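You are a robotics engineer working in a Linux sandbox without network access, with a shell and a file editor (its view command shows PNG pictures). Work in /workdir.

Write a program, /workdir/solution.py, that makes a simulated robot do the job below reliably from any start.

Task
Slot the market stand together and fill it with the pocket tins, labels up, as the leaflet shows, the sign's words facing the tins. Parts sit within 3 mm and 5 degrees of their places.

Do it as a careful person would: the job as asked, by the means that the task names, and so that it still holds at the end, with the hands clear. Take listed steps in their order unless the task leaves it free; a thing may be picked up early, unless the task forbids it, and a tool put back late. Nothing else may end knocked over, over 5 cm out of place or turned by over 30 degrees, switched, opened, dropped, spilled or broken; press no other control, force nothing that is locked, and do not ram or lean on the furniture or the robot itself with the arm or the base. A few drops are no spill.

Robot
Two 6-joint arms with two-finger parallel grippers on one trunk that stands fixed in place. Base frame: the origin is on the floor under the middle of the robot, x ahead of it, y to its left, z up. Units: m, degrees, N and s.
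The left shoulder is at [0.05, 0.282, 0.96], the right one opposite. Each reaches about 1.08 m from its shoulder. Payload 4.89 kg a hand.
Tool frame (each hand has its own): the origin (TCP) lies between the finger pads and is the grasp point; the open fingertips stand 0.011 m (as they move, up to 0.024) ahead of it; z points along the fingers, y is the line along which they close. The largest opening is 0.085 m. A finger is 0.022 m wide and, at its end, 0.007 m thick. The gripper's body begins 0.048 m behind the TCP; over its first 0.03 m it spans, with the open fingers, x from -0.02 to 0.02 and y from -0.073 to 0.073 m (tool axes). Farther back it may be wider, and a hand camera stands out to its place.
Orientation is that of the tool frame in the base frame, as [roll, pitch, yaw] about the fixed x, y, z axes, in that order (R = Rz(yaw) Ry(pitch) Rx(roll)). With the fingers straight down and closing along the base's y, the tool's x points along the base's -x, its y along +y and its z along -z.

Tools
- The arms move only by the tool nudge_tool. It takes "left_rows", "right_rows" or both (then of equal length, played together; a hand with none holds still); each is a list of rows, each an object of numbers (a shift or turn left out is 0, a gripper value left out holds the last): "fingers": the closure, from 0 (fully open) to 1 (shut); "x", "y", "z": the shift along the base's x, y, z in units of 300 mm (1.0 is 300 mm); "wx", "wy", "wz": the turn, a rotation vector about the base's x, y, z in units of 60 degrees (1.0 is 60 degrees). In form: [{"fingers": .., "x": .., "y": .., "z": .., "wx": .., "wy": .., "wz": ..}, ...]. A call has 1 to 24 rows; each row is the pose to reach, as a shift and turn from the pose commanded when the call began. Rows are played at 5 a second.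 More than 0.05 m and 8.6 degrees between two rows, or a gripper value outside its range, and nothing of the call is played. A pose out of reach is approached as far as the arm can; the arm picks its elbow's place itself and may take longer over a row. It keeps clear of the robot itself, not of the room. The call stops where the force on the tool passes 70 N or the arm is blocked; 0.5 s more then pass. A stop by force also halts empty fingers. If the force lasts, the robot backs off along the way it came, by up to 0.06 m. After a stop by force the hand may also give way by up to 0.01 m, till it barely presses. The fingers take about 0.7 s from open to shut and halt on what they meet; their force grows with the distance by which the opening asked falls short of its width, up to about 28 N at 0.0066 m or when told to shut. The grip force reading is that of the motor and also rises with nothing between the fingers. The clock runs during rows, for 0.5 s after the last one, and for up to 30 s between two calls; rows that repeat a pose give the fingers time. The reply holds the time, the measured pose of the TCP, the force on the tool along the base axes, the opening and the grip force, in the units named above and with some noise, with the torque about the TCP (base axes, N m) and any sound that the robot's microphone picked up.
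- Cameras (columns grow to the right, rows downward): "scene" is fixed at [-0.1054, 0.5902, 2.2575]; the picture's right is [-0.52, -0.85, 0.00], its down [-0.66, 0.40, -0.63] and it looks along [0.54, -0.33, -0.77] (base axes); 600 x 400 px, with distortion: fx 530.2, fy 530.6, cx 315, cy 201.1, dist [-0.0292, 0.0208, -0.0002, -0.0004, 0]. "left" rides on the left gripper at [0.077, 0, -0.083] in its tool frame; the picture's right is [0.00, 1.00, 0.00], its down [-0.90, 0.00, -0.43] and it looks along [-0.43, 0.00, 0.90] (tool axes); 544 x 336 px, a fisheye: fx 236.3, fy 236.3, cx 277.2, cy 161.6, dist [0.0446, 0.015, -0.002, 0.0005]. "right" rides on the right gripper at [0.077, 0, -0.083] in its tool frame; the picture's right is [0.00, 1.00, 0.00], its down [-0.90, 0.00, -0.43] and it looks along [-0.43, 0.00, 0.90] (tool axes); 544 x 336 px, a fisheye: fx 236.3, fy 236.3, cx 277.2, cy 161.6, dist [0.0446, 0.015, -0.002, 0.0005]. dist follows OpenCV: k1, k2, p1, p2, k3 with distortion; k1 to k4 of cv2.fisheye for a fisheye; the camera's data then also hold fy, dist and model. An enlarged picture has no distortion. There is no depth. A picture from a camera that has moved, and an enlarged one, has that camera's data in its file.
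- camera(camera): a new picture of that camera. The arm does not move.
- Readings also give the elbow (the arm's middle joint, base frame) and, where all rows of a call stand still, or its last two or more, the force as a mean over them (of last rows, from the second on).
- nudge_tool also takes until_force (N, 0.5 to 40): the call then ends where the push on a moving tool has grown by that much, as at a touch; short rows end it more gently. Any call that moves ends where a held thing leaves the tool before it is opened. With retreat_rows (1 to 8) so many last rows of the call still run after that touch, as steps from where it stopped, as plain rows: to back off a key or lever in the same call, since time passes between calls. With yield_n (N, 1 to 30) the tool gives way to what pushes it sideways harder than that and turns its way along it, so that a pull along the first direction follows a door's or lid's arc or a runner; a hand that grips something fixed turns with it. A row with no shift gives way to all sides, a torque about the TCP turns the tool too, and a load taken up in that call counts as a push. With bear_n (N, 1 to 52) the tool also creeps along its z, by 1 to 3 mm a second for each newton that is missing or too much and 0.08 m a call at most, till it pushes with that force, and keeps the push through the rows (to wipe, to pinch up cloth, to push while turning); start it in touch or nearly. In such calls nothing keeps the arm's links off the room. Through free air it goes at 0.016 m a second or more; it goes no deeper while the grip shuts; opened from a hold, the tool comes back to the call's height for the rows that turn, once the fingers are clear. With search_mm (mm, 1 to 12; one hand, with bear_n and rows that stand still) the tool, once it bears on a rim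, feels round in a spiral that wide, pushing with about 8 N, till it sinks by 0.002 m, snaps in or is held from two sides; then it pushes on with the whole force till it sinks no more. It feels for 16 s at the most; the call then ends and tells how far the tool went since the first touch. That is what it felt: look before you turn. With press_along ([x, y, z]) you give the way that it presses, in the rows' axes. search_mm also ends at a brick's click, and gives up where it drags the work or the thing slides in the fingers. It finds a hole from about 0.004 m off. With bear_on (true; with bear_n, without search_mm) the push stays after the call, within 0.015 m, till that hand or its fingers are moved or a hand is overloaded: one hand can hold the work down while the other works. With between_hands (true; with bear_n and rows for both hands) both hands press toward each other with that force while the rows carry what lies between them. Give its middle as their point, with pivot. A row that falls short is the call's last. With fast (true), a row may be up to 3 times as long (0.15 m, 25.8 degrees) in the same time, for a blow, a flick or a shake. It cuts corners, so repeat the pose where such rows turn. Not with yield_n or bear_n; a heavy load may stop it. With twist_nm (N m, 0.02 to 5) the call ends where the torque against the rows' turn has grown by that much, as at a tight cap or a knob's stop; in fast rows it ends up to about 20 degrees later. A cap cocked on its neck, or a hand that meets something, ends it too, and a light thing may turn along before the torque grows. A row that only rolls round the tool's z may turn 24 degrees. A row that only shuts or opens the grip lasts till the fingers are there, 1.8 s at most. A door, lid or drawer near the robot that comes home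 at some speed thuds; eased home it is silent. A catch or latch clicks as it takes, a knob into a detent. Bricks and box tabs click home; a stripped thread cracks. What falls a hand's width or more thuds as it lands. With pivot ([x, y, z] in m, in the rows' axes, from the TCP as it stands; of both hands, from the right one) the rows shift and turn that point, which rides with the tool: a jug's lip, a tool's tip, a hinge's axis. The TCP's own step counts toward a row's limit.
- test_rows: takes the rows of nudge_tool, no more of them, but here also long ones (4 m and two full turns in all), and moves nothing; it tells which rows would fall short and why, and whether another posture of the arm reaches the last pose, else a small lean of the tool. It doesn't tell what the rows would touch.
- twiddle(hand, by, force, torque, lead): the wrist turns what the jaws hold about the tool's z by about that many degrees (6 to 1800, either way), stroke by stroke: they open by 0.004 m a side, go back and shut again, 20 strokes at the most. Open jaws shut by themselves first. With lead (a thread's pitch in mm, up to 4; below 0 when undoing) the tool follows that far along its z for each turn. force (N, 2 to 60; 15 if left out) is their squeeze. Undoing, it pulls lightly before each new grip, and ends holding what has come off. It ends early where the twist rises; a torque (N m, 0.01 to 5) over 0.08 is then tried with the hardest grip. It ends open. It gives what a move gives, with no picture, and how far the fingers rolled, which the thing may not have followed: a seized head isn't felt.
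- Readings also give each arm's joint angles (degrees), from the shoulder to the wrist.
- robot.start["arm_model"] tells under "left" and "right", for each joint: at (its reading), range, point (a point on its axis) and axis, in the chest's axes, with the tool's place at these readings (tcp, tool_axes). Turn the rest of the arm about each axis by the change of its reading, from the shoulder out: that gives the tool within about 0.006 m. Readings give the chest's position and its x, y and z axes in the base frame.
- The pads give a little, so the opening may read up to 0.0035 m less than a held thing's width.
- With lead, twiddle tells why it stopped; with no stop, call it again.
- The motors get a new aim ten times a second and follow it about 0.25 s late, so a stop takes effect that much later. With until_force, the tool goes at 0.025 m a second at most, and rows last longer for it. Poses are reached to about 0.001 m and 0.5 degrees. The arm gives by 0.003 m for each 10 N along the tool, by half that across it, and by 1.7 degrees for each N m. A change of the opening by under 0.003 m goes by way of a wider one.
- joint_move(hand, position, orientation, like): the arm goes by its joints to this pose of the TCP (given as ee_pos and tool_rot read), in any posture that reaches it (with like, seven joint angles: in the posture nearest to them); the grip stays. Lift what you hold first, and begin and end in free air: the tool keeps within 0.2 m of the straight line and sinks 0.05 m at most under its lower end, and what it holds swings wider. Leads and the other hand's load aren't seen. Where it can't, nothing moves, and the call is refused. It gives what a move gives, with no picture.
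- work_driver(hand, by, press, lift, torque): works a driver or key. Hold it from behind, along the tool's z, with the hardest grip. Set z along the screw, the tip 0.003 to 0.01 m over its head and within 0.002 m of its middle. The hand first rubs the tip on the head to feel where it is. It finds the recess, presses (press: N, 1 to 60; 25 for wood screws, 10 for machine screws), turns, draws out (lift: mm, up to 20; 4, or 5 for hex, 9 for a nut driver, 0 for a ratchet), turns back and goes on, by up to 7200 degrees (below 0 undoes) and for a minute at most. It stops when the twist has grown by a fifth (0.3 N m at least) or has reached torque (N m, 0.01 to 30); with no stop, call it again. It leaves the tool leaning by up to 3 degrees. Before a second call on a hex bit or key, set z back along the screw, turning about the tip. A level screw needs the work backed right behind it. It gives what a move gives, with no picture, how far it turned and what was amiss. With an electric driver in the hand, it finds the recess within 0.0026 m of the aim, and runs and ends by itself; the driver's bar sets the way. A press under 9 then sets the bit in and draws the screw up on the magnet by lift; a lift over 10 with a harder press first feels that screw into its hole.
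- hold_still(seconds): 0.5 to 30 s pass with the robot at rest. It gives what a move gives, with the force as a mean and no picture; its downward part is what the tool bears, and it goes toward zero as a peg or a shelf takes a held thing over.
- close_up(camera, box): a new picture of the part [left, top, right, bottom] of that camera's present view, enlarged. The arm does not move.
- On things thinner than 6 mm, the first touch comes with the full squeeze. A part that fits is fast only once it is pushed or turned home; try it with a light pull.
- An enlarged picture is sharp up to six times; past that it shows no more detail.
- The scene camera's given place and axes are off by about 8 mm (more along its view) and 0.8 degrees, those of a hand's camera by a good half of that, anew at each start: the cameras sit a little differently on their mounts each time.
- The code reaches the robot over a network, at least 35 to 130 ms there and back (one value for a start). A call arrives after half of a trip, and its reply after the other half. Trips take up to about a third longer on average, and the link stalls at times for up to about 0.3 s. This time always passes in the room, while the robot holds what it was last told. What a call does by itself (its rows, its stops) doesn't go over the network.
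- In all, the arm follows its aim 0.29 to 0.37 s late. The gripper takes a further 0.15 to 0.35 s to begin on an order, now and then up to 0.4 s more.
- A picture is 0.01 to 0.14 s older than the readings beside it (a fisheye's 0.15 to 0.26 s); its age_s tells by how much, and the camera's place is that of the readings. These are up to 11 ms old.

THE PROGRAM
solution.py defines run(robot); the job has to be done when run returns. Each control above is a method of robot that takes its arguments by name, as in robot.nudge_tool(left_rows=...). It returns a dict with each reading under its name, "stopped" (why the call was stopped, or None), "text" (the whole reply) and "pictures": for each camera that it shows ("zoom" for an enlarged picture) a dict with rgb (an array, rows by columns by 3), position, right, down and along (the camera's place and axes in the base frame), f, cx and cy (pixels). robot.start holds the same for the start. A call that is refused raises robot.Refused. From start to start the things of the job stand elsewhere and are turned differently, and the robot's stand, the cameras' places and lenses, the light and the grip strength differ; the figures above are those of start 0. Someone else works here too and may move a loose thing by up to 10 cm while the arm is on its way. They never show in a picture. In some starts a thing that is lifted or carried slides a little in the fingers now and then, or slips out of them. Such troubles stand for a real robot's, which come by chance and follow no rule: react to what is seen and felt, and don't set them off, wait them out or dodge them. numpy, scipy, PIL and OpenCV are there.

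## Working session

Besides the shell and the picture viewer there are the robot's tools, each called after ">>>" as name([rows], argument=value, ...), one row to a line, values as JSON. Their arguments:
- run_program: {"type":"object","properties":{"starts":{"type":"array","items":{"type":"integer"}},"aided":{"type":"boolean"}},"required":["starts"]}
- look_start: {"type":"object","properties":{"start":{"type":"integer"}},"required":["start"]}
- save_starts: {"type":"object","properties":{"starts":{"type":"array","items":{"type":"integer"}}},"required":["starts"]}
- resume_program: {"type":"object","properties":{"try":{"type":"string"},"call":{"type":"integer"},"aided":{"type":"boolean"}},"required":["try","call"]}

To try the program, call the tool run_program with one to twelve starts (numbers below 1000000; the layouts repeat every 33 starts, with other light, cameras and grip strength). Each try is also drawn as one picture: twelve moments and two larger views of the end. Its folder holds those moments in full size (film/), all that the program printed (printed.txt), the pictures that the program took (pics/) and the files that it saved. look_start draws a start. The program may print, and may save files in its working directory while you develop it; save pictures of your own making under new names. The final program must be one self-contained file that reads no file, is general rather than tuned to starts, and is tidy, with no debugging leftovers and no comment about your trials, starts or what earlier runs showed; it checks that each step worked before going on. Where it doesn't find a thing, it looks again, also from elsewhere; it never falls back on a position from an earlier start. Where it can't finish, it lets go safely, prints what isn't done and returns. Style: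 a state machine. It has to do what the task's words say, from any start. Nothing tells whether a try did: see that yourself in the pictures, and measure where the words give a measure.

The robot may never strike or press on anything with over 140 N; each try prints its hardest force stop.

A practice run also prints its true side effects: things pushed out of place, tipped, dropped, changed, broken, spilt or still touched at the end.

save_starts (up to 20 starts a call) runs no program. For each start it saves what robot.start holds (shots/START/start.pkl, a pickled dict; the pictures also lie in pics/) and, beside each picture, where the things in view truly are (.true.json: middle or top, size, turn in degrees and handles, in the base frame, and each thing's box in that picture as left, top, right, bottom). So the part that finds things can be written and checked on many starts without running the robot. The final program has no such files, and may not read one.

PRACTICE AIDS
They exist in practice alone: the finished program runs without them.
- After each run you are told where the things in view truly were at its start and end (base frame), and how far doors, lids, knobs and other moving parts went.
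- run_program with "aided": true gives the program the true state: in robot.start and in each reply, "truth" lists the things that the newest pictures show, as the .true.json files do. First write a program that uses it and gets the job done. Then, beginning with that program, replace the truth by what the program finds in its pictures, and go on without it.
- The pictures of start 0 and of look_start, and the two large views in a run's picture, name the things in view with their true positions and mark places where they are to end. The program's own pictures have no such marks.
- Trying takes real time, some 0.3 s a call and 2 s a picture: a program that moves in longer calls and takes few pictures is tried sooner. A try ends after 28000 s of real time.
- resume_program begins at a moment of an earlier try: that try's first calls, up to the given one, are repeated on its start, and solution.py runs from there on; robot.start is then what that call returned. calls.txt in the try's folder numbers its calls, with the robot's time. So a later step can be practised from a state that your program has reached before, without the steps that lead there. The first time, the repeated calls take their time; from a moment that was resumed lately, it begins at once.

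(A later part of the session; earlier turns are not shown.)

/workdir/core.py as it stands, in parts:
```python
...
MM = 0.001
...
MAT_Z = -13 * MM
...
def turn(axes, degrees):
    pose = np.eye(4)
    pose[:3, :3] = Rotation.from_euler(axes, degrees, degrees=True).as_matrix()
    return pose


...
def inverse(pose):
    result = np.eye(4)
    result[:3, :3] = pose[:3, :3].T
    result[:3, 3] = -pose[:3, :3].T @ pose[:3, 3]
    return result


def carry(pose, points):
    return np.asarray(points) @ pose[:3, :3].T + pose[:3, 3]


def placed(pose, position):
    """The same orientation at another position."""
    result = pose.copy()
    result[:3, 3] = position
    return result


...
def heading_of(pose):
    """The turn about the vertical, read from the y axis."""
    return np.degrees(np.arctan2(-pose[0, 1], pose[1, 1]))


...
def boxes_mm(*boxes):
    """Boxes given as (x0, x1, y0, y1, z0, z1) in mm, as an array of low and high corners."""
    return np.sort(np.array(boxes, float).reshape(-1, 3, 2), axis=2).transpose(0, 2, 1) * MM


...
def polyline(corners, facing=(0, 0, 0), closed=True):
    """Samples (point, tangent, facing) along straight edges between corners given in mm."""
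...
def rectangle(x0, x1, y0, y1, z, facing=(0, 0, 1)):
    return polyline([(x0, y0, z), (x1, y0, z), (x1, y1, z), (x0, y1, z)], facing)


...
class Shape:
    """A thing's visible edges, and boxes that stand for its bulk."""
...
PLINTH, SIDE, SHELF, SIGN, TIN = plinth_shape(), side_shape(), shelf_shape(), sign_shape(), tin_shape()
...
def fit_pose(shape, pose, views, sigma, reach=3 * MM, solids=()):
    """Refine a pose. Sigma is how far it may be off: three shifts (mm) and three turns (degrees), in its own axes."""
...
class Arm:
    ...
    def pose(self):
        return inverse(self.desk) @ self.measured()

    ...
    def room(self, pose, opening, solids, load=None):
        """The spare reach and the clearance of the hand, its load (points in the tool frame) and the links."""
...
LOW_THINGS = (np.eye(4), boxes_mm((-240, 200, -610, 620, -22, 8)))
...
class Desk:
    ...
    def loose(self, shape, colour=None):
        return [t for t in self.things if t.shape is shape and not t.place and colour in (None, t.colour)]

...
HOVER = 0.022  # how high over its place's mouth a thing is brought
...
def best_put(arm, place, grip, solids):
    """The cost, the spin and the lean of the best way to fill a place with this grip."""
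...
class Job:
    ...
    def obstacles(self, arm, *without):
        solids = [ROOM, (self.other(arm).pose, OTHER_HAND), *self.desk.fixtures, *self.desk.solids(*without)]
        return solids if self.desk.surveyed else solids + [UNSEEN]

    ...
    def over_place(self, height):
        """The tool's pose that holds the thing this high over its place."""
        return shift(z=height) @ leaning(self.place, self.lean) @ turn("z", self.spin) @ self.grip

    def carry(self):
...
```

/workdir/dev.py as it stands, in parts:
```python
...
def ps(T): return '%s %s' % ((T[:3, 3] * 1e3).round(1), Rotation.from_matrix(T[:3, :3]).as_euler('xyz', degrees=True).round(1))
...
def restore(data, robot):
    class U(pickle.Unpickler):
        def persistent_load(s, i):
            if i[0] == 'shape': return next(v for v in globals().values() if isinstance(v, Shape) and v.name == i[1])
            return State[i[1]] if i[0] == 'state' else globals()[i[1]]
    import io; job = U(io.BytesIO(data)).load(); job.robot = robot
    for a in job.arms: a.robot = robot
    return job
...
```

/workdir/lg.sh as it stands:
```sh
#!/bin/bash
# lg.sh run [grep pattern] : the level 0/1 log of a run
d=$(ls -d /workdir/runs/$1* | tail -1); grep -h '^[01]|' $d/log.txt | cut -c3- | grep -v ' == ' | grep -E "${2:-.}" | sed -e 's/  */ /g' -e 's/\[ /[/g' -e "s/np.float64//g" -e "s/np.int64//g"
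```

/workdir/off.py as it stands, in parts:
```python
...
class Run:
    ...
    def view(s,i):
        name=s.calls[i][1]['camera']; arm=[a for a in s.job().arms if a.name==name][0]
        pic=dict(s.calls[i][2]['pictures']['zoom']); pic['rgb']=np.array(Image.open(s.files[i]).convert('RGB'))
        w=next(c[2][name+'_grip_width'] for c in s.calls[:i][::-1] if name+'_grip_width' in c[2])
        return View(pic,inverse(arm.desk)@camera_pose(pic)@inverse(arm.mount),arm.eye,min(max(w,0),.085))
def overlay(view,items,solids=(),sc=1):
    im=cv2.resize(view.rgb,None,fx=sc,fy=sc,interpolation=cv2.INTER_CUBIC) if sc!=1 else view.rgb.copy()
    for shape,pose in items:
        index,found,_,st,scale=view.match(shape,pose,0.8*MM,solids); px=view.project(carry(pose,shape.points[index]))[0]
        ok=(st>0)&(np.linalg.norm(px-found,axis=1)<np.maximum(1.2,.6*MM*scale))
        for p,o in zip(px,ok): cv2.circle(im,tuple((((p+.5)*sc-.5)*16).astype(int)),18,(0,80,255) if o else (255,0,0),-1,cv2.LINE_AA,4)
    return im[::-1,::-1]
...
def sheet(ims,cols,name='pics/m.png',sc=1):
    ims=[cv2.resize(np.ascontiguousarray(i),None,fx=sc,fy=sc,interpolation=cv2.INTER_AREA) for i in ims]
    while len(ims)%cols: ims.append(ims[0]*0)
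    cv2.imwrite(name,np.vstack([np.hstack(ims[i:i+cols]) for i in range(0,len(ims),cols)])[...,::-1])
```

View /workdir/runs/013_start14/film.png

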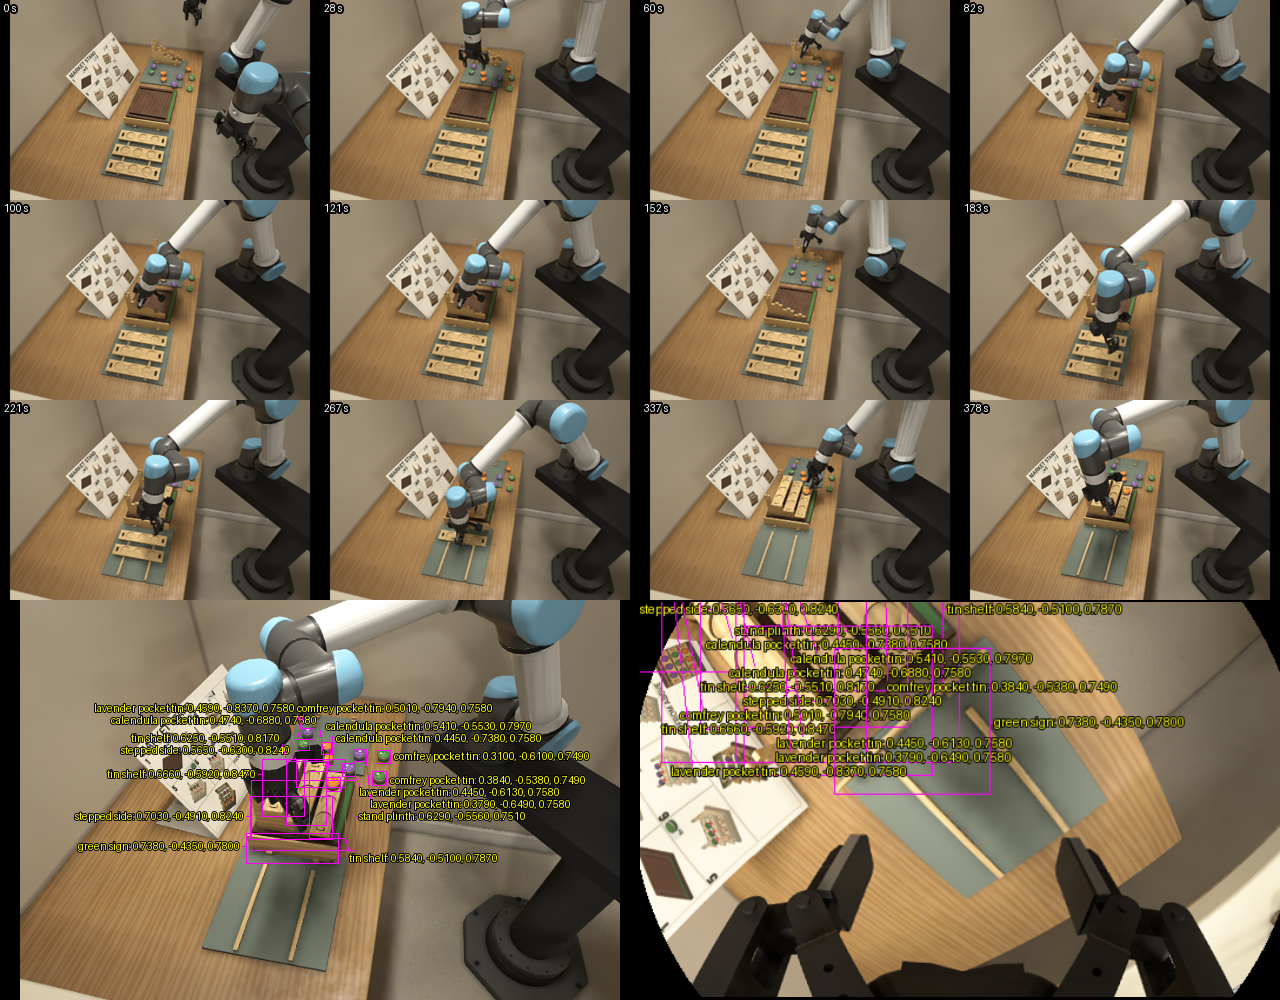

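```bash
cd /workdir && ./lg.sh 013_start14 'support|found tin' | cut -c1-150 | head -16; grep -E '^2\|(13|15) ' runs/013_start14/log.txt | grep -E 'candidate tin|label' | sed 's/  */ /g; s/np.float64//g' | cut -c1-110 | head -24
cat > t1.py <<'E'
from off import *
r=Run('013_start0'); job=r.job(147); print(job.state)
job=restore([s for s in r.snaps if s[1]=='CARRY'][-1][2],None)
arm,thing,place=job.arm,job.thing,job.place
solids=job.obstacles(arm,thing); cost,job.spin,job.lean=best_put(arm,place,job.grip,solids); load=carry(inverse(job.grip),thing.shape.skin)
goal=job.over_place(place.depth+HOVER)
for p in (arm.target,goal):
    print(ps(p),arm.room(p,arm.opening,solids+[LOW_THINGS],load),[round(arm.room(p,arm.opening,[s],load)[1],3) for s in solids+[LOW_THINGS]])
r=Run('013_start14'); job=r.job(19); print(list(r.files)[:12])
sheet([overlay(r.view(i),[(t.shape,t.pose) for t in job.desk.things]) for i in list(r.files)[5:8]],3)
E
python3 t1.py
```

```text
13 36s found tin lavender [79.3 -319.9 -12.7] [-0.6 1.9 -0. ] 0.93 53
13 36s found tin comfrey [-186.7 -264.5 -25.6] [-4.6 -0.3 0. ] 1.00 53
13 36s found tin lavender [-109.8 -243.7 -16.1] [-4.2 1.7 -0.1] 0.98 53
15 40s found tin comfrey [79.5 -259.9 -14.6] [-0.3 2.8 -0. ] 1.00 56
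15 40s found tin lavender [-89.8 -170.8 -16.2] [-4.2 4.2 -0.2] 0.94 48
15 40s found tin calendula [-150.7 -344.7 -22. ] [1.1 -12.3 -0.1] 0.83 44
15 40s found tin comfrey [-183.8 -164.8 -17.5] [-9.7 -3.4 0.3] 0.77 40
30 70s support [-0.6 0.6 -0.1] [0. 0. -0.] 0.97 84
32 72s support [-0.7 0.5 -0.2] [0. 0. -0.] 0.97 71
82 158s support [-0.4 0.3 -0.1] [-0. 0. 0.] 0.92 55
84 160s support [-0.5 0.3 -0.1] [-0. 0. -0.] 0.9 52
105 200s support [0.1 -0.1 -0. ] [0. 0. -0.] 0.0 4
105 200s support [-0.1 -0.7 -0. ] [0. -0. 0.] 0.89 57
107 202s support [0.1 -0.1 0. ] [0. 0. -0.] 0.0 1
107 202s support [0.1 -0.7 -0.1] [0. -0. 0.] 0.84 51
125 238s support [-0.1 0. 0. ] [0. -0. 0.] 0.0 1
2|13 36s candidate tin [ 79.3 -319.9 -12.7] [-0.6 1.9 -0. ] 0.93 53
2|13 36s label [ 79.3 -319.9 -12.7] ((140.0), (96.0), (161.0)) printed 0.73
2|13 36s candidate tin [-186.7 -264.5 -25.6] [-4.6 -0.3 0. ] 1.00 53
2|13 36s label [-186.7 -264.5 -25.6] ((102.0), (154.0), (82.0)) printed 0.71
2|13 36s candidate tin [-109.8 -243.7 -16.1] [-4.2 1.7 -0.1] 0.98 53
2|13 36s label [-109.8 -243.7 -16.1] ((148.0), (106.0), (171.0)) printed 0.68
2|13 36s candidate tin [ 86.2 -318.1 -21.1] [ 0.2 -0.5 -0. ] 0.84 47
2|13 36s candidate tin [ -15.3 -204.7 -11.4] [-1.7 -0. 0. ] 0.55 31
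2|13 36s candidate tin [-113. -255.5 -12.6] [-2.5 -0. 0. ] 0.53 28
2|13 36s candidate tin [ -0.9 -260.1 -12.3] [-1.4 1.1 -0. ] 0.45 25
2|13 36s candidate tin [-153.2 -344.9 -13.7] [0.1 0.6 0. ] 0.42 20
2|13 36s candidate tin [ -91.3 -179.2 -21.8] [-0.9 -2.1 0. ] 0.50 17
2|13 36s candidate tin [ 85.8 -256.2 -21.9] [1.1 0.6 0. ] 0.00 7
2|13 36s candidate tin [ 142.9 -183.3 -22.1] [1.4 0.4 0. ] 0.24 6
2|13 36s candidate tin [ 133.9 -188.4 -12.5] [1.6 2. 0. ] 0.25 6
2|13 36s candidate tin [ 72.5 -262.6 -21.4] [-1.4 0.5 -0. ] 0.31 5
2|13 36s candidate tin [ 65.9 -266. -12.2] [-0.6 1.5 -0. ] 0.31 5
2|13 36s candidate tin [ 152.1 -177.6 -13.3] [ 0.1 -0.3 -0. ] 0.00 3
2|13 36s candidate tin [ 159.6 -172.5 -22.2] [ 0.1 -0.3 -0. ] 0.00 3
2|13 36s candidate tin [ 167.5 -205. -13. ] [0. 0. 0.] 0.00 0
2|13 36s candidate tin [ 177.5 -200. -22. ] [0. 0. 0.] 0.00 0
2|13 36s candidate tin [ 12.5 -565. -13. ] [0. 0. 0.] 0.00 0
2|13 36s candidate tin [ 157.5 -210. -22. ] [0. 0. 0.] 0.00 0
2|13 36s candidate tin [ 195. -207.5 -22. ] [0. 0. 0.] 0.00 0
State.DONE
[-178.4 -328.6   47.5] [179.7   9.3 135. ] (np.float64(0.005793869240099725), np.float64(0.00946063602332452)) [0.03, np.float64(0.017), 0.03, 0.03, 0.03, 0.03, 0.03, 0.03, 0.03, 0.03, 0.03, 0.03, 0.03, 0.03, 0.03, 0.03, 0.03, 0.03, 0.03, 0.03, 0.03, 0.03, 0.03, np.float64(0.009)]
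[-66.2  61.1  82.6] [179.8  10.2 150.2] (np.float64(0.16561481639439446), np.float64(0.007780821651322422)) [0.03, 0.03, 0.03, 0.03, 0.03, 0.03, 0.03, 0.03, 0.03, np.float64(0.02), 0.03, 0.03, 0.03, 0.03, 0.03, 0.03, 0.03, 0.03, 0.03, 0.03, 0.03, np.float64(0.008), np.float64(0.022), 0.03]
[3, 5, 7, 9, 11, 13, 15, 17, 19, 21, 23, 30]
```

View /workdir/pics/m.png

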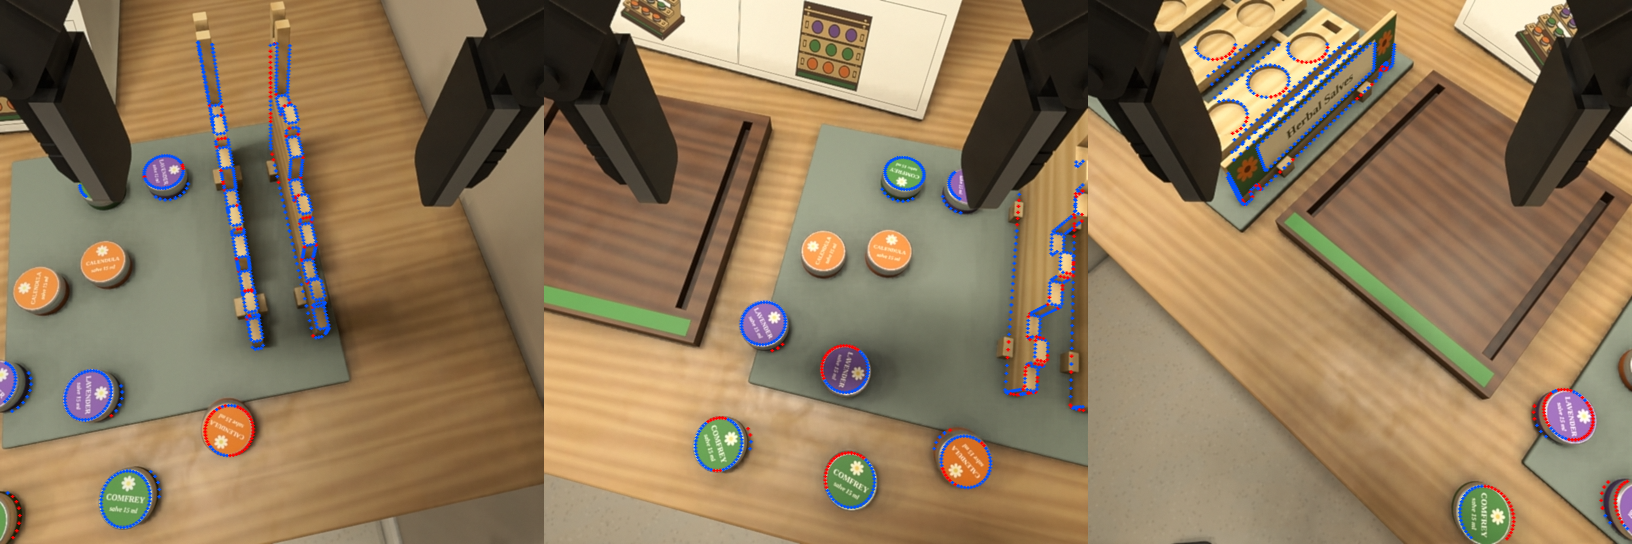

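```bash
cd /workdir && cat > t1.py <<'E'
from off import *
def mat(x0,x1,y0,y1): return Shape('mat',rectangle(x0,x1,y0,y1,0),boxes_mm((x0,x1,y0,y1,-9,0)))
for name in ('013_start0','013_start14'):
    r=Run(name); c=[s[0] for s in r.snaps if s[1]=='CHOOSE'][0]; job=r.job(c); V=[r.view(i) for i in r.files if i<=c][-4:]
    side=max(job.desk.loose(SIDE),key=lambda t:t.pose[1,3]); sign=job.desk.loose(SIGN)[0]
    for ref,lines in ((side,dict(x0=((-139,-60),(-139,200)),x1=((129.5,-60),(129.5,200)),y0=((-130,-69),(120,-69)),y1=((-130,209),(120,209)))),(sign,dict(x0=((-134,-10),(-134,250)),x1=((134,-10),(134,250)),y0=((-130,-17),(130,-17)),y1=((-130,262),(130,262))))):
        out={}
        for k,(a,b) in lines.items():
            S=Shape('l',polyline([(*a,0),(*b,0)],closed=False),boxes_mm((0,0,0,0,-9,-8))); P=placed(turn('z',heading_of(ref.pose)),[*ref.pose[:2,3],MAT_Z])
            f=fit_pose(S,P,V,(8,0,0,0,0,0) if k[0]=='x' else (0,8,0,0,0,0),7*MM,job.desk.solids()); d=(inverse(P)@f.pose)[:2,3]*1e3
            out[k]='%.1f(%d)'%((a+d)[int(k[0]=='y')],f.count)
        print(name,ref.shape.name,out)
E
python3 t1.py
```

```text
013_start0 side {'x0': '-137.8(68)', 'x1': '130.6(43)', 'y0': '-70.3(28)', 'y1': '209.7(55)'}
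013_start0 sign {'x0': '-133.4(28)', 'x1': '132.1(7)', 'y0': '-19.0(21)', 'y1': '255.5(6)'}
013_start14 side {'x0': '-139.5(60)', 'x1': '130.6(31)', 'y0': '-69.9(18)', 'y1': '209.8(58)'}
013_start14 sign {'x0': '-135.3(33)', 'x1': '134.4(30)', 'y0': '-17.5(57)', 'y1': '262.4(2)'}
```

```bash
cd /workdir && ls && cat mk.sh && wc -l src/*.py && cat src/a_geometry.py
```

```text
__pycache__
bev.py
cal0.pkl
core.py
dev.py
dv.py
exp1.py
exp2.py
fitp.py
hook.py
kin.py
lg.sh
lib0.py
mk.sh
mont.py
off.py
pics
resume.py
rs.py
runs
shots
solution.py
src
start0
t1.py
t2.py
t_dry.py
t_fit.py
t_plan.py
t_spot.py
tab.py
tab2.py
vis0.py
#!/bin/bash
# mk.sh [dev file ...] : build solution.py from src, with development hooks appended; mk.sh final : without them
cd /workdir; cat src/[a-z]_*.py > core.py; cat core.py hook.py > dev.py
if [ "$1" == final ]; then grep -v '#dev$' core.py > solution.py; else cat dev.py "$@" > solution.py; fi
python3 -m py_compile solution.py
  252 src/a_geometry.py
  233 src/b_vision.py
  246 src/c_arm.py
  158 src/d_world.py
   88 src/e_plan.py
  270 src/f_job.py
 1247 total
"""Slot the market stand together and fill it with the pocket tins.

The job follows the leaflet: two sides, three shelves, the calendula, comfrey
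and lavender tins from the lowest shelf up, and last the sign.

Things are found by fitting their edges to enlarged pictures of the hand
cameras. Poses are 4 x 4 matrices in the desk frame: its origin is the middle
of the plinth's top, x points to the back of the stand, y to the left, z up.
"""
import enum
import functools
import itertools

import cv2
import numpy as np
from scipy.optimize import least_squares
from scipy.spatial.transform import Rotation

MM = 0.001
UP = np.array([0.0, 0.0, 1.0])
FULL_OPENING = 0.085
SPARE_REACH = 4 * MM

# The kit's dimensions.
DESK_Z = -22 * MM
MAT_Z = -13 * MM
GROOVE_X, GROOVE_Y, GROOVE_DEPTH = 7 * MM, 98 * MM, 12 * MM
TABS = [(-71 * MM, 34 * MM), (-13 * MM, 64 * MM), (45 * MM, 94 * MM)]  # along a side, tread height
TAB_HEIGHT = 13 * MM
FORK_X, FORK_TOP, SIGN_SEAT = 87 * MM, 152 * MM, 120 * MM
POCKETS = (-60 * MM, 0.0, 60 * MM)
POCKET_FLOOR = 7 * MM
ROW_COLOURS = ("calendula", "comfrey", "lavender")


# ---------------------------------------------------------------- poses

def shift(x=0.0, y=0.0, z=0.0):
    pose = np.eye(4)
    pose[:3, 3] = x, y, z
    return pose


def turn(axes, degrees):
    pose = np.eye(4)
    pose[:3, :3] = Rotation.from_euler(axes, degrees, degrees=True).as_matrix()
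    return pose


def twist(vector):
    """The pose of a shift (first three numbers) and a rotation vector (last three)."""
    pose = shift(*vector[:3])
    pose[:3, :3] = cv2.Rodrigues(np.array(vector[3:], float))[0]
    return pose


def inverse(pose):
    result = np.eye(4)
    result[:3, :3] = pose[:3, :3].T
    result[:3, 3] = -pose[:3, :3].T @ pose[:3, 3]
    return result


def carry(pose, points):
    return np.asarray(points) @ pose[:3, :3].T + pose[:3, 3]


def placed(pose, position):
    """The same orientation at another position."""
    result = pose.copy()
    result[:3, 3] = position
    return result


def rotation_between(start, end):
    return Rotation.from_matrix(end[:3, :3] @ start[:3, :3].T).as_rotvec()


def gap_between(a, b):
    """Distance and angle (degrees) between two poses."""
    return np.linalg.norm(a[:3, 3] - b[:3, 3]), np.degrees(np.linalg.norm(rotation_between(a, b)))


def heading_of(pose):
    """The turn about the vertical, read from the y axis."""
    return np.degrees(np.arctan2(-pose[0, 1], pose[1, 1]))


def tilt_of(pose):
    return np.degrees(np.arccos(np.clip(pose[2, 2], -1, 1)))


def wrap(degrees):
    return (degrees + 180) % 360 - 180


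def hand_pose(heading, tilt):
    """Fingers down, leaning by tilt toward the heading; the camera trails behind."""
    return turn("yz", [180 - tilt, heading])


# ---------------------------------------------------------------- models of the things

def boxes_mm(*boxes):
    """Boxes given as (x0, x1, y0, y1, z0, z1) in mm, as an array of low and high corners."""
    return np.sort(np.array(boxes, float).reshape(-1, 3, 2), axis=2).transpose(0, 2, 1) * MM


def skin(boxes, spacing):
    """Points that cover the faces of the boxes."""
    points = []
    for low, high in boxes:
        axes = [np.linspace(a, b, int(np.ceil((b - a) / spacing)) + 1) for a, b in zip(low, high)]
        grid = np.stack(np.meshgrid(*axes), -1).reshape(-1, 3)
        points.append(grid[((grid == low) | (grid == high)).any(1)])
    return np.vstack(points)


def polyline(corners, facing=(0, 0, 0), closed=True):
    """Samples (point, tangent, facing) along straight edges between corners given in mm."""
    corners = np.array(corners, float) * MM
    samples = []
    for a, b in list(zip(corners, np.roll(corners, -1, 0)))[:None if closed else -1]:
        length = np.linalg.norm(b - a)
        if length > 5 * MM:
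            count = int(np.clip(length / (3 * MM), 3, 30))
            for part in np.linspace(2 * MM / length, 1 - 2 * MM / length, count):
                samples.append([a + part * (b - a), (b - a) / length, facing])
    return samples


def rectangle(x0, x1, y0, y1, z, facing=(0, 0, 1)):
    return polyline([(x0, y0, z), (x1, y0, z), (x1, y1, z), (x0, y1, z)], facing)


def circle(x, z, radius, count, rise=1.0, outward=0.0):
    samples = []
    for angle in np.arange(count) * 2 * np.pi / count:
        out = np.array([np.cos(angle), np.sin(angle), 0])
        samples.append([(radius * out + (x, 0, z)) * MM, np.cross(UP, out), rise * UP + outward * out])
    return samples


def board(outline, thickness):
    """The edges of an upright board with this outline (x, z)."""
    half = thickness / 2
    samples = [s for y in (-half, half) for s in polyline([(x, y, z) for x, z in outline])]
    return samples + [s for x, z in outline for s in polyline([(x, -half, z), (x, half, z)], closed=False)]


class Shape:
    """A thing's visible edges, and boxes that stand for its bulk."""

    def __init__(self, name, samples, boxes, grip_width=0.0, round_=False):
        self.name, self.boxes, self.grip_width, self.round = name, boxes, grip_width, round_
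        self.points, self.tangents, self.facings = np.array(samples, float).transpose(1, 0, 2)
        self.rising = round_ & (self.facings[:, 2] == 1)  # a label's edge, which is whiter outside
        self.skin = skin(boxes, 8 * MM)
        self.middle = (self.skin.min(0) + self.skin.max(0)) / 2


def plinth_shape():
    samples = rectangle(-118, 118, -118, 118, 0) + rectangle(-114, -100, -110, 110, 0)
    samples += rectangle(-92.7, 106.7, 93.05, 102.95, 0) + rectangle(-92.7, 106.7, -102.95, -93.05, 0)
    return Shape("plinth", samples, boxes_mm((-118, 118, -118, 118, -22, 0)))


def side_shape():
    outline, boxes = [(-99, 1)], []
    for (x, z), front in zip(np.array(TABS) / MM, (-99, -41, 17)):
        outline += [(front, z), (x - 10, z), (x - 10, z + 10), (x - 8, z + 13), (x + 8, z + 13),
                    (x + 10, z + 10), (x + 10, z), (front + 58, z)]
        boxes += [(front, 99, -4.5, 4.5, 0, z), (x - 9, x + 9, -4.5, 4.5, 0, z + 13)]
    outline += [(75, 152), (82, 152), (83.3, 148), (83.3, 132), (90.7, 132), (90.7, 148), (92, 152),
                (99, 152), (99, 1)]
    boxes += [(75, 99, -4.5, 4.5, 0, 132), (75, 82.5, -4.5, 4.5, 130, 152), (91.5, 99, -4.5, 4.5, 130, 152)]
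    return Shape("side", board(outline, 9), boxes_mm(*boxes), 9 * MM)


def shelf_shape():
    samples = rectangle(-114, 114, -26, 26, 11, (0, 0, 0)) + rectangle(-114, 114, -26, 26, 0, (0, 0, 0))
    samples += rectangle(-103.2, -92.8, -10.6, 10.6, 11) + rectangle(92.8, 103.2, -10.6, 10.6, 11)
    for x in POCKETS:
        samples += circle(x / MM, 11, 21.2, 28)
    return Shape("shelf", samples, boxes_mm((-114, 114, -26, 26, 0, 11)), 52 * MM)


def sign_shape():
    outline = [(-114, 1), (-114, 62), (114, 62), (114, 1), (103.3, 1), (103.3, 13), (92.7, 13), (92.7, 1),
               (-92.7, 1), (-92.7, 13), (-103.3, 13), (-103.3, 1)]
    face = (0, -1, 0)
    samples = board(outline, 6) + polyline([(-80.5, -3, 19), (80.5, -3, 19), (80.5, -3, 55), (-80.5, -3, 55)], face)
    boxes = boxes_mm((-114, 114, -3, 3, 13, 62), (-92.7, 92.7, -3, 3, 0, 14),
                     (-114, -103.3, -3, 3, 0, 14), (103.3, 114, -3, 3, 0, 14))
    return Shape("sign", samples, boxes, 6 * MM)


def tin_shape():
    samples = circle(0, 19, 18.3, 48) + circle(0, 1.0, 19.3, 24, -0.15, 1.0)
    boxes = boxes_mm((-20, 20, -9, 9, 0, 19), (-9, 9, -20, 20, 0, 19), (-16, 16, -16, 16, 0, 19))
    return Shape("tin", samples, boxes, 40 * MM, round_=True)


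PLINTH, SIDE, SHELF, SIGN, TIN = plinth_shape(), side_shape(), shelf_shape(), sign_shape(), tin_shape()


def fingertip(opening):
    """How far the fingertips stand ahead of the TCP."""
    return np.sqrt(0.0572 ** 2 - (opening / 2 - 0.006) ** 2) - 0.0331


def gripper_boxes(opening):
    tip, gap = fingertip(opening) / MM, opening / 2 / MM
    boxes = [(-20, 20, -40, 40, -90, -48), (-39, 39, -39, 39, -200, -88)]
    for s in (-1, 1):
        boxes += [(-11, 11, s * gap, s * (gap + 7), tip - 36, tip),
                  (-8, 8, s * (gap + 7), s * (gap + 12), tip - 36, tip - 8),
                  (-18, 18, s * gap, s * (gap + 16), -60, tip - 33),
                  (-14, 14, s * gap, s * (gap + 31), -60, tip - 41),
                  (-20, 20, s * 30, s * max(62, gap + 31), -90, -46)]
    return boxes_mm(*boxes)


CAMERA_BOXES = boxes_mm((64, 102, -15, 15, -113, -76), (38, 70, -7, 7, -127, -98), (-58, -28, -22, 22, -120, -76))


def hidden(eye, points, solids):
    """Which points a solid, given as (pose, boxes), hides from the eye."""
    result = np.zeros(len(points), bool)
    for pose, boxes in solids:
        back = inverse(pose)
        origin = carry(back, eye)
        rays = (carry(back, points) - origin)[:, None] + 1e-12
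        a, b = (boxes[:, 0] + 0.3 * MM - origin) / rays, (boxes[:, 1] - 0.3 * MM - origin) / rays
        enter, leave = np.minimum(a, b).max(2), np.maximum(a, b).min(2)
        result |= ((enter < leave) & (enter < 1) & (leave > 0)).any(1)
    return result


def clearance(points, solids, enough=0.03):
    """The least distance from the points to the solids; negative inside them."""
    least = enough
    for pose, boxes in solids:
        local = carry(inverse(pose), points)
        near = local[((local > boxes[:, 0].min(0) - least) & (local < boxes[:, 1].max(0) + least)).all(1)]
        if len(near):
            beyond = np.maximum(boxes[:, 0] - near[:, None], near[:, None] - boxes[:, 1])
            distance = np.linalg.norm(np.maximum(beyond, 0), axis=2) + np.minimum(beyond.max(2), 0)
            least = min(least, distance.min())
    return least
```

```bash
cd /workdir && cat src/b_vision.py
```

```text
# ---------------------------------------------------------------- seeing

CONTRAST = np.array([[1 / 3, 1 / 3, 1 / 3], [1.0, -1.0, 0.0], [0.0, 0.8, -0.8]], np.float32)
EDGE_MIN = 0.035
BINS = 8


def camera_pose(picture):
    u, _, v = np.linalg.svd(np.column_stack([picture["right"], picture["down"], picture["along"]]))
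    pose = shift(*picture["position"])
    pose[:3, :3] = u @ v
    return pose


def distort(picture, rays):
    """The pixels at which a camera with a real lens shows rays given in its own axes."""
    k = picture["dist"]
    off_axis = np.hypot(rays[..., 0], rays[..., 1]) + 1e-9
    if picture["model"] == "fisheye":
        t = np.arctan2(off_axis, rays[..., 2])
        radius = t * (1 + k[0] * t ** 2 + k[1] * t ** 4 + k[2] * t ** 6 + k[3] * t ** 8)
    else:
        t = np.minimum(off_axis / np.maximum(rays[..., 2], 1e-6), 2)
        radius = t * (1 + k[0] * t ** 2 + k[1] * t ** 4)
    scale = (radius / off_axis)[..., None] * (picture["f"], picture["fy"])
    return rays[..., :2] * scale + (picture["cx"], picture["cy"])


def sample(image, pixels):
    pixels = pixels.astype(np.float32)
    return cv2.remap(image, pixels[..., 0], pixels[..., 1], cv2.INTER_LINEAR, borderMode=cv2.BORDER_REPLICATE)


class View:
    """An enlarged picture, with the camera's and the hand's poses when it was taken."""

    def __init__(self, picture, tool, eye, opening):
        self.rgb = np.asarray(picture["rgb"])
        self.f, self.centre = picture["f"], np.array([picture["cx"], picture["cy"]])
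        self.tool, self.camera, self.opening = tool, tool @ eye, opening
        self.image = cv2.GaussianBlur(self.rgb.astype(np.float32) @ CONTRAST.T, (0, 0), 0.8)
        self.size = np.array(self.rgb.shape[1::-1])

    def project(self, points):
        local = carry(inverse(self.camera), points)
        depth = np.maximum(local[..., 2], 1e-3)
        return self.centre + self.f * local[..., :2] / depth[..., None], depth

    def shows(self, points, solids=(), border=4):
        pixels, depth = self.project(points)
        inside = ((pixels > border) & (pixels < self.size - 1 - border)).all(1) & (depth > 0.015)
        fingers = gripper_boxes(self.opening) + np.array([-1, 1])[:, None] * 1.5 * MM
        return inside & ~hidden(self.camera[:3, 3], points, [(self.tool, fingers), *solids])

    def colours(self, points):
        return sample(self.rgb, self.project(points)[0][None])[0].astype(float)

    def edges(self, shape, pose, solids=()):
        """The samples of a shape that should show: indices, pixels, unit normals and pixels per metre."""
        points = carry(pose, shape.points)
        sight = self.camera[:3, 3] - points
        sight /= np.linalg.norm(sight, axis=1, keepdims=True)
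        facing = np.sum(shape.facings @ pose[:3, :3].T * sight, 1)
        tangents = shape.tangents @ pose[:3, :3].T
        own = [] if shape.round else [(pose, shape.boxes)]
        index = np.flatnonzero(self.shows(points, [*own, *solids])
                               & ((facing > 0.12) | ~shape.facings.any(1))
                               & (np.abs(np.sum(tangents * sight, 1)) < 0.97))
        pixels, depth = self.project(points[index])
        along = self.project(points[index] + 1e-4 * tangents[index])[0] - pixels
        along /= np.linalg.norm(along, axis=1, keepdims=True) + 1e-12
        return index, pixels, along[:, ::-1] * (-1, 1), self.f / depth

    def match(self, shape, pose, reach, solids=()):
        """For each sample that should show, the picture's edge within reach (m) across it."""
        index, pixels, normals, scale = self.edges(shape, pose, solids)
        if not len(index):
            return index, pixels, normals, np.zeros(0), scale
        span = np.clip(reach * scale, 1.5, 30)[:, None]
        steps = np.arange(-np.ceil(span.max()) - 1, np.ceil(span.max()) + 1.1, 0.5)
        line = pixels[:, None] + steps[:, None] * normals[:, None]
        aside = 1.5 * normals[:, None, ::-1] * (1, -1)
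        before, on, after = (sample(self.image, line + k * aside) for k in (-1, 0, 1))
        profile = (before + on + after) / 3
        across = np.linalg.norm(profile[:, 2:] - profile[:, :-2], axis=2)
        lengthwise = np.linalg.norm(after - before, axis=2)[:, 1:-1] / 3
        light = profile[..., 0].mean(1, keepdims=True) + 25
        a, b, c, steps = across[:, :-2], across[:, 1:-1], across[:, 2:], steps[2:-2]
        peak = (b >= a) & (b > c) & (b > 2 * lengthwise[:, 1:-1]) & (b > EDGE_MIN * light) & (np.abs(steps) <= span)
        whiteness = (profile @ np.linalg.inv(CONTRAST).T).min(2)
        peak &= ~shape.rising[index, None] | (whiteness[:, 3:-1] > whiteness[:, 1:-3])
        merit = np.where(peak, np.sqrt(b / light) * np.exp(-(steps / span) ** 2), 0)
        best = np.arange(len(index)), merit.argmax(1)
        offset = steps[best[1]] + 0.25 * (a - c)[best] / np.minimum((a - 2 * b + c)[best], -1e-6)
        strength = np.where(peak[best], (b / light)[best], 0)
        offset = np.where(peak[best], offset, 0)
        return index, pixels + offset[:, None] * normals, normals, strength, scale

    def edge_maps(self, radius):
        """How much more than its surroundings each pixel lies near an edge, for each edge direction."""
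        gx, gy = (cv2.Sobel(self.image, cv2.CV_32F, *d, scale=0.125) for d in ((1, 0), (0, 1)))
        xx, yy, xy = (gx * gx).sum(2), (gy * gy).sum(2), (gx * gy).sum(2)
        power = np.hypot(xx - yy, 2 * xy) / (cv2.blur(self.image[..., 0], (9, 9)) + 25) ** 2
        strength, direction = power / (power + (2 * EDGE_MIN) ** 2), np.arctan2(2 * xy, xx - yy) / 2
        disc = cv2.getStructuringElement(cv2.MORPH_ELLIPSE, (2 * radius + 1,) * 2)
        maps = []
        for k in range(BINS):
            near = cv2.dilate((strength * np.cos(direction - k * np.pi / BINS) ** 10).astype(np.float32), disc)
            near = cv2.GaussianBlur(near, (0, 0), 0.6 * radius)
            maps.append(near - 0.7 * cv2.blur(near, (10 * radius + 1,) * 2))
        return np.array(maps)


class Fit:
    """A pose, the share of the expected edges that the pictures bear out, and how many they are."""

    def __init__(self, pose, shares, count):
        self.pose, self.shares, self.count = pose, shares, count
        self.support = min(shares, default=0.0)

    def good(self, support=0.55, count=25):
        return self.support >= support and self.count >= count


def fit_pose(shape, pose, views, sigma, reach=3 * MM, solids=()):
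    """Refine a pose. Sigma is how far it may be off: three shifts (mm) and three turns (degrees), in its own axes."""
    stiffness = np.diag(1 / (np.r_[np.array(sigma[:3]) * MM, np.radians(sigma[3:])] + 1e-7) ** 2)
    prior, change = pose, np.zeros(6)
    for reach in np.geomspace(reach, 0.7 * MM, max(3, int(2.5 * np.log2(reach / (0.35 * MM))))):
        matches = [view.match(shape, pose, reach, solids) for view in views]
        for _ in range(3):
            lhs, rhs = stiffness.copy(), -stiffness @ change
            for view, (index, found, normals, strength, scale) in zip(views, matches):
                to_camera = inverse(view.camera) @ pose
                local = carry(to_camera, shape.points[index])
                flat = local[:, :2] / local[:, 2:]
                error = np.sum((view.centre + view.f * flat - found) * normals, 1)
                pull = np.c_[normals, -np.sum(normals * flat, 1)] * (view.f / local[:, 2:]) @ to_camera[:3, :3]
                jacobian = np.c_[pull, np.cross(shape.points[index], pull)]
                noise = np.maximum(0.5, 0.15 * MM * scale)
                weight = np.minimum(strength / (3 * EDGE_MIN), 1) / (3 * noise) ** 2
                weight /= 1 + (error / np.maximum(noise, 0.35 * reach * scale)) ** 2
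                lhs += jacobian.T @ (weight[:, None] * jacobian)
                rhs -= jacobian.T @ (weight * error)
            change += np.linalg.solve(lhs, rhs)
            pose = prior @ twist(change)
    return judge_pose(shape, pose, views, solids)


def judge_pose(shape, pose, views, solids=()):
    shares, count = [], 0
    for view in views:
        index, found, _, strength, scale = view.match(shape, pose, 0.8 * MM, solids)
        error = np.linalg.norm(view.project(carry(pose, shape.points[index]))[0] - found, axis=1)
        borne_out = (strength > 0) & (error < np.maximum(1.2, 0.6 * MM * scale))
        count += borne_out.sum()
        if len(index) >= 12:
            shares.append(borne_out.mean())
    return Fit(pose, shares, count)


def scan(shape, turns, views, low, high, step, count):
    """The likeliest poses of a shape: each of the given poses is tried at all x, y between low and high."""
    xs, ys = np.arange(low[0], high[0] + step, step), np.arange(low[1], high[1] + step, step)
    grid = np.stack([*np.meshgrid(xs, ys, indexing="ij"), np.zeros((len(xs), len(ys)))], -1).reshape(-1, 3)
    scores = np.zeros((len(turns), len(grid)), np.float32)
    for view in views:
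        axes, centre = view.camera[:3, :3], grid.mean(0) + turns[0][:3, 3]
        maps = view.edge_maps(max(1, round(0.6 * step * view.f / np.linalg.norm(centre - view.camera[:3, 3]))))
        moves = (grid @ axes).astype(np.float32)
        for score, pose in zip(scores, turns):
            points = carry(pose, shape.points)
            eye = view.camera[:3, 3] - grid.mean(0)
            facing = np.sum(shape.facings @ pose[:3, :3].T * (eye - points), 1)
            own = [] if shape.round else [(pose, shape.boxes)]
            index = np.flatnonzero(~hidden(eye, points, own) & (facing >= 0))
            index = index[np.linspace(0, len(index) - 1, min(len(index), 90)).astype(int)]
            local = carry(inverse(view.camera), points[index]).astype(np.float32)
            for point, along in zip(local, shape.tangents[index] @ pose[:3, :3].T @ axes):
                x, y, z = (moves + point).T
                z = np.maximum(z, 1e-3)
                u, v = x / z, y / z
                direction = np.arctan2(along[0] - u * along[2], v * along[2] - along[1])
                k = np.rint(direction * (BINS / np.pi)).astype(int) % BINS
                u, v = np.rint(u * view.f + view.centre[0]).astype(int), np.rint(v * view.f + view.centre[1]).astype(int)
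                inside = (u >= 0) & (u < view.size[0]) & (v >= 0) & (v < view.size[1])
                score += maps[k, v * inside, u * inside] * inside / len(index)
    best = scores.max(0).reshape(len(xs), len(ys))
    peaks = np.flatnonzero((best == cv2.dilate(best, np.ones((5, 5), np.uint8))) & (best > 0))
    peaks = peaks[np.argsort(-best.ravel()[peaks])][:count]
    return [shift(*grid[i]) @ turns[scores[:, i].argmax()] for i in peaks]


def spot_plinth(pictures):
    """Rough poses of the plinth in the base frame, best first, from whole pictures of any cameras."""
    cell, half = 5 * MM, 29
    xs, ys = np.arange(0.15, 1.3, cell), np.arange(-1.0, 1.0, cell)
    px, py = np.meshgrid(*[np.arange(-half, half + 1) * cell] * 2, indexing="ij")
    templates = []
    for heading in range(-70, 71, 5):
        x, y = np.moveaxis(np.stack([px, py], -1) @ turn("z", heading)[:2, :2], -1, 0)
        stripe = (abs(x + 0.107) < 0.007) & (abs(y) < 0.11)
        flanks = (abs(x + 0.107) < 0.03) & (abs(y) < 0.13) & ~((abs(x + 0.107) < 0.012) & (abs(y) < 0.115))
        top = (abs(x - 0.01) < 0.1) & (abs(y) < 0.11)
        around = (abs(x) < 0.14) & (abs(y) < 0.14) & ((abs(x) > 0.125) | (abs(y) > 0.125))
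        grooves = (abs(x - GROOVE_X) < 0.1) & (abs(abs(y) - GROOVE_Y) < 0.005)
        green = stripe / stripe.sum() - flanks / flanks.sum()
        light = around / around.sum() - 0.5 * top / top.sum() - 0.5 * grooves / grooves.sum()
        templates.append((heading, np.float32(np.dstack([green, 0.25 * light]))))
    features = []
    for picture in pictures:
        r, g, b = np.moveaxis(cv2.GaussianBlur(np.float32(picture["rgb"]), (0, 0), 0.7) + 8, 2, 0)
        light = np.log((r + g + b) / np.median(r + g + b))
        features.append(np.dstack([np.clip(8 * (g - np.maximum(r, b)) / g, 0, 1), np.clip(light, -1.2, 0.3)]))
    found = []
    for z in np.arange(0.66, 0.87, 0.025):
        plane = np.stack([*np.meshgrid(xs, ys, indexing="ij"), np.full((len(xs), len(ys)), z)], -1)
        above = 0
        for picture, feature in zip(pictures, features):
            pixels = distort(picture, carry(inverse(camera_pose(picture)), plane))
            inside = ((pixels >= 0) & (pixels < feature.shape[1::-1])).all(2)
            above = above + sample(feature, pixels) * inside[..., None]
        for heading, template in templates:
            _, score, _, (j, i) = cv2.minMaxLoc(cv2.matchTemplate(np.float32(above), template, cv2.TM_CCORR))
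            found.append((score, shift(xs[i + half], ys[j + half], z) @ turn("z", heading)))
    found.sort(key=lambda item: -item[0])
    distinct = []
    for _, pose in found:
        if all(gap_between(pose, other)[0] > 0.08 for other in distinct):
            distinct.append(pose)
    return distinct[:3]
```

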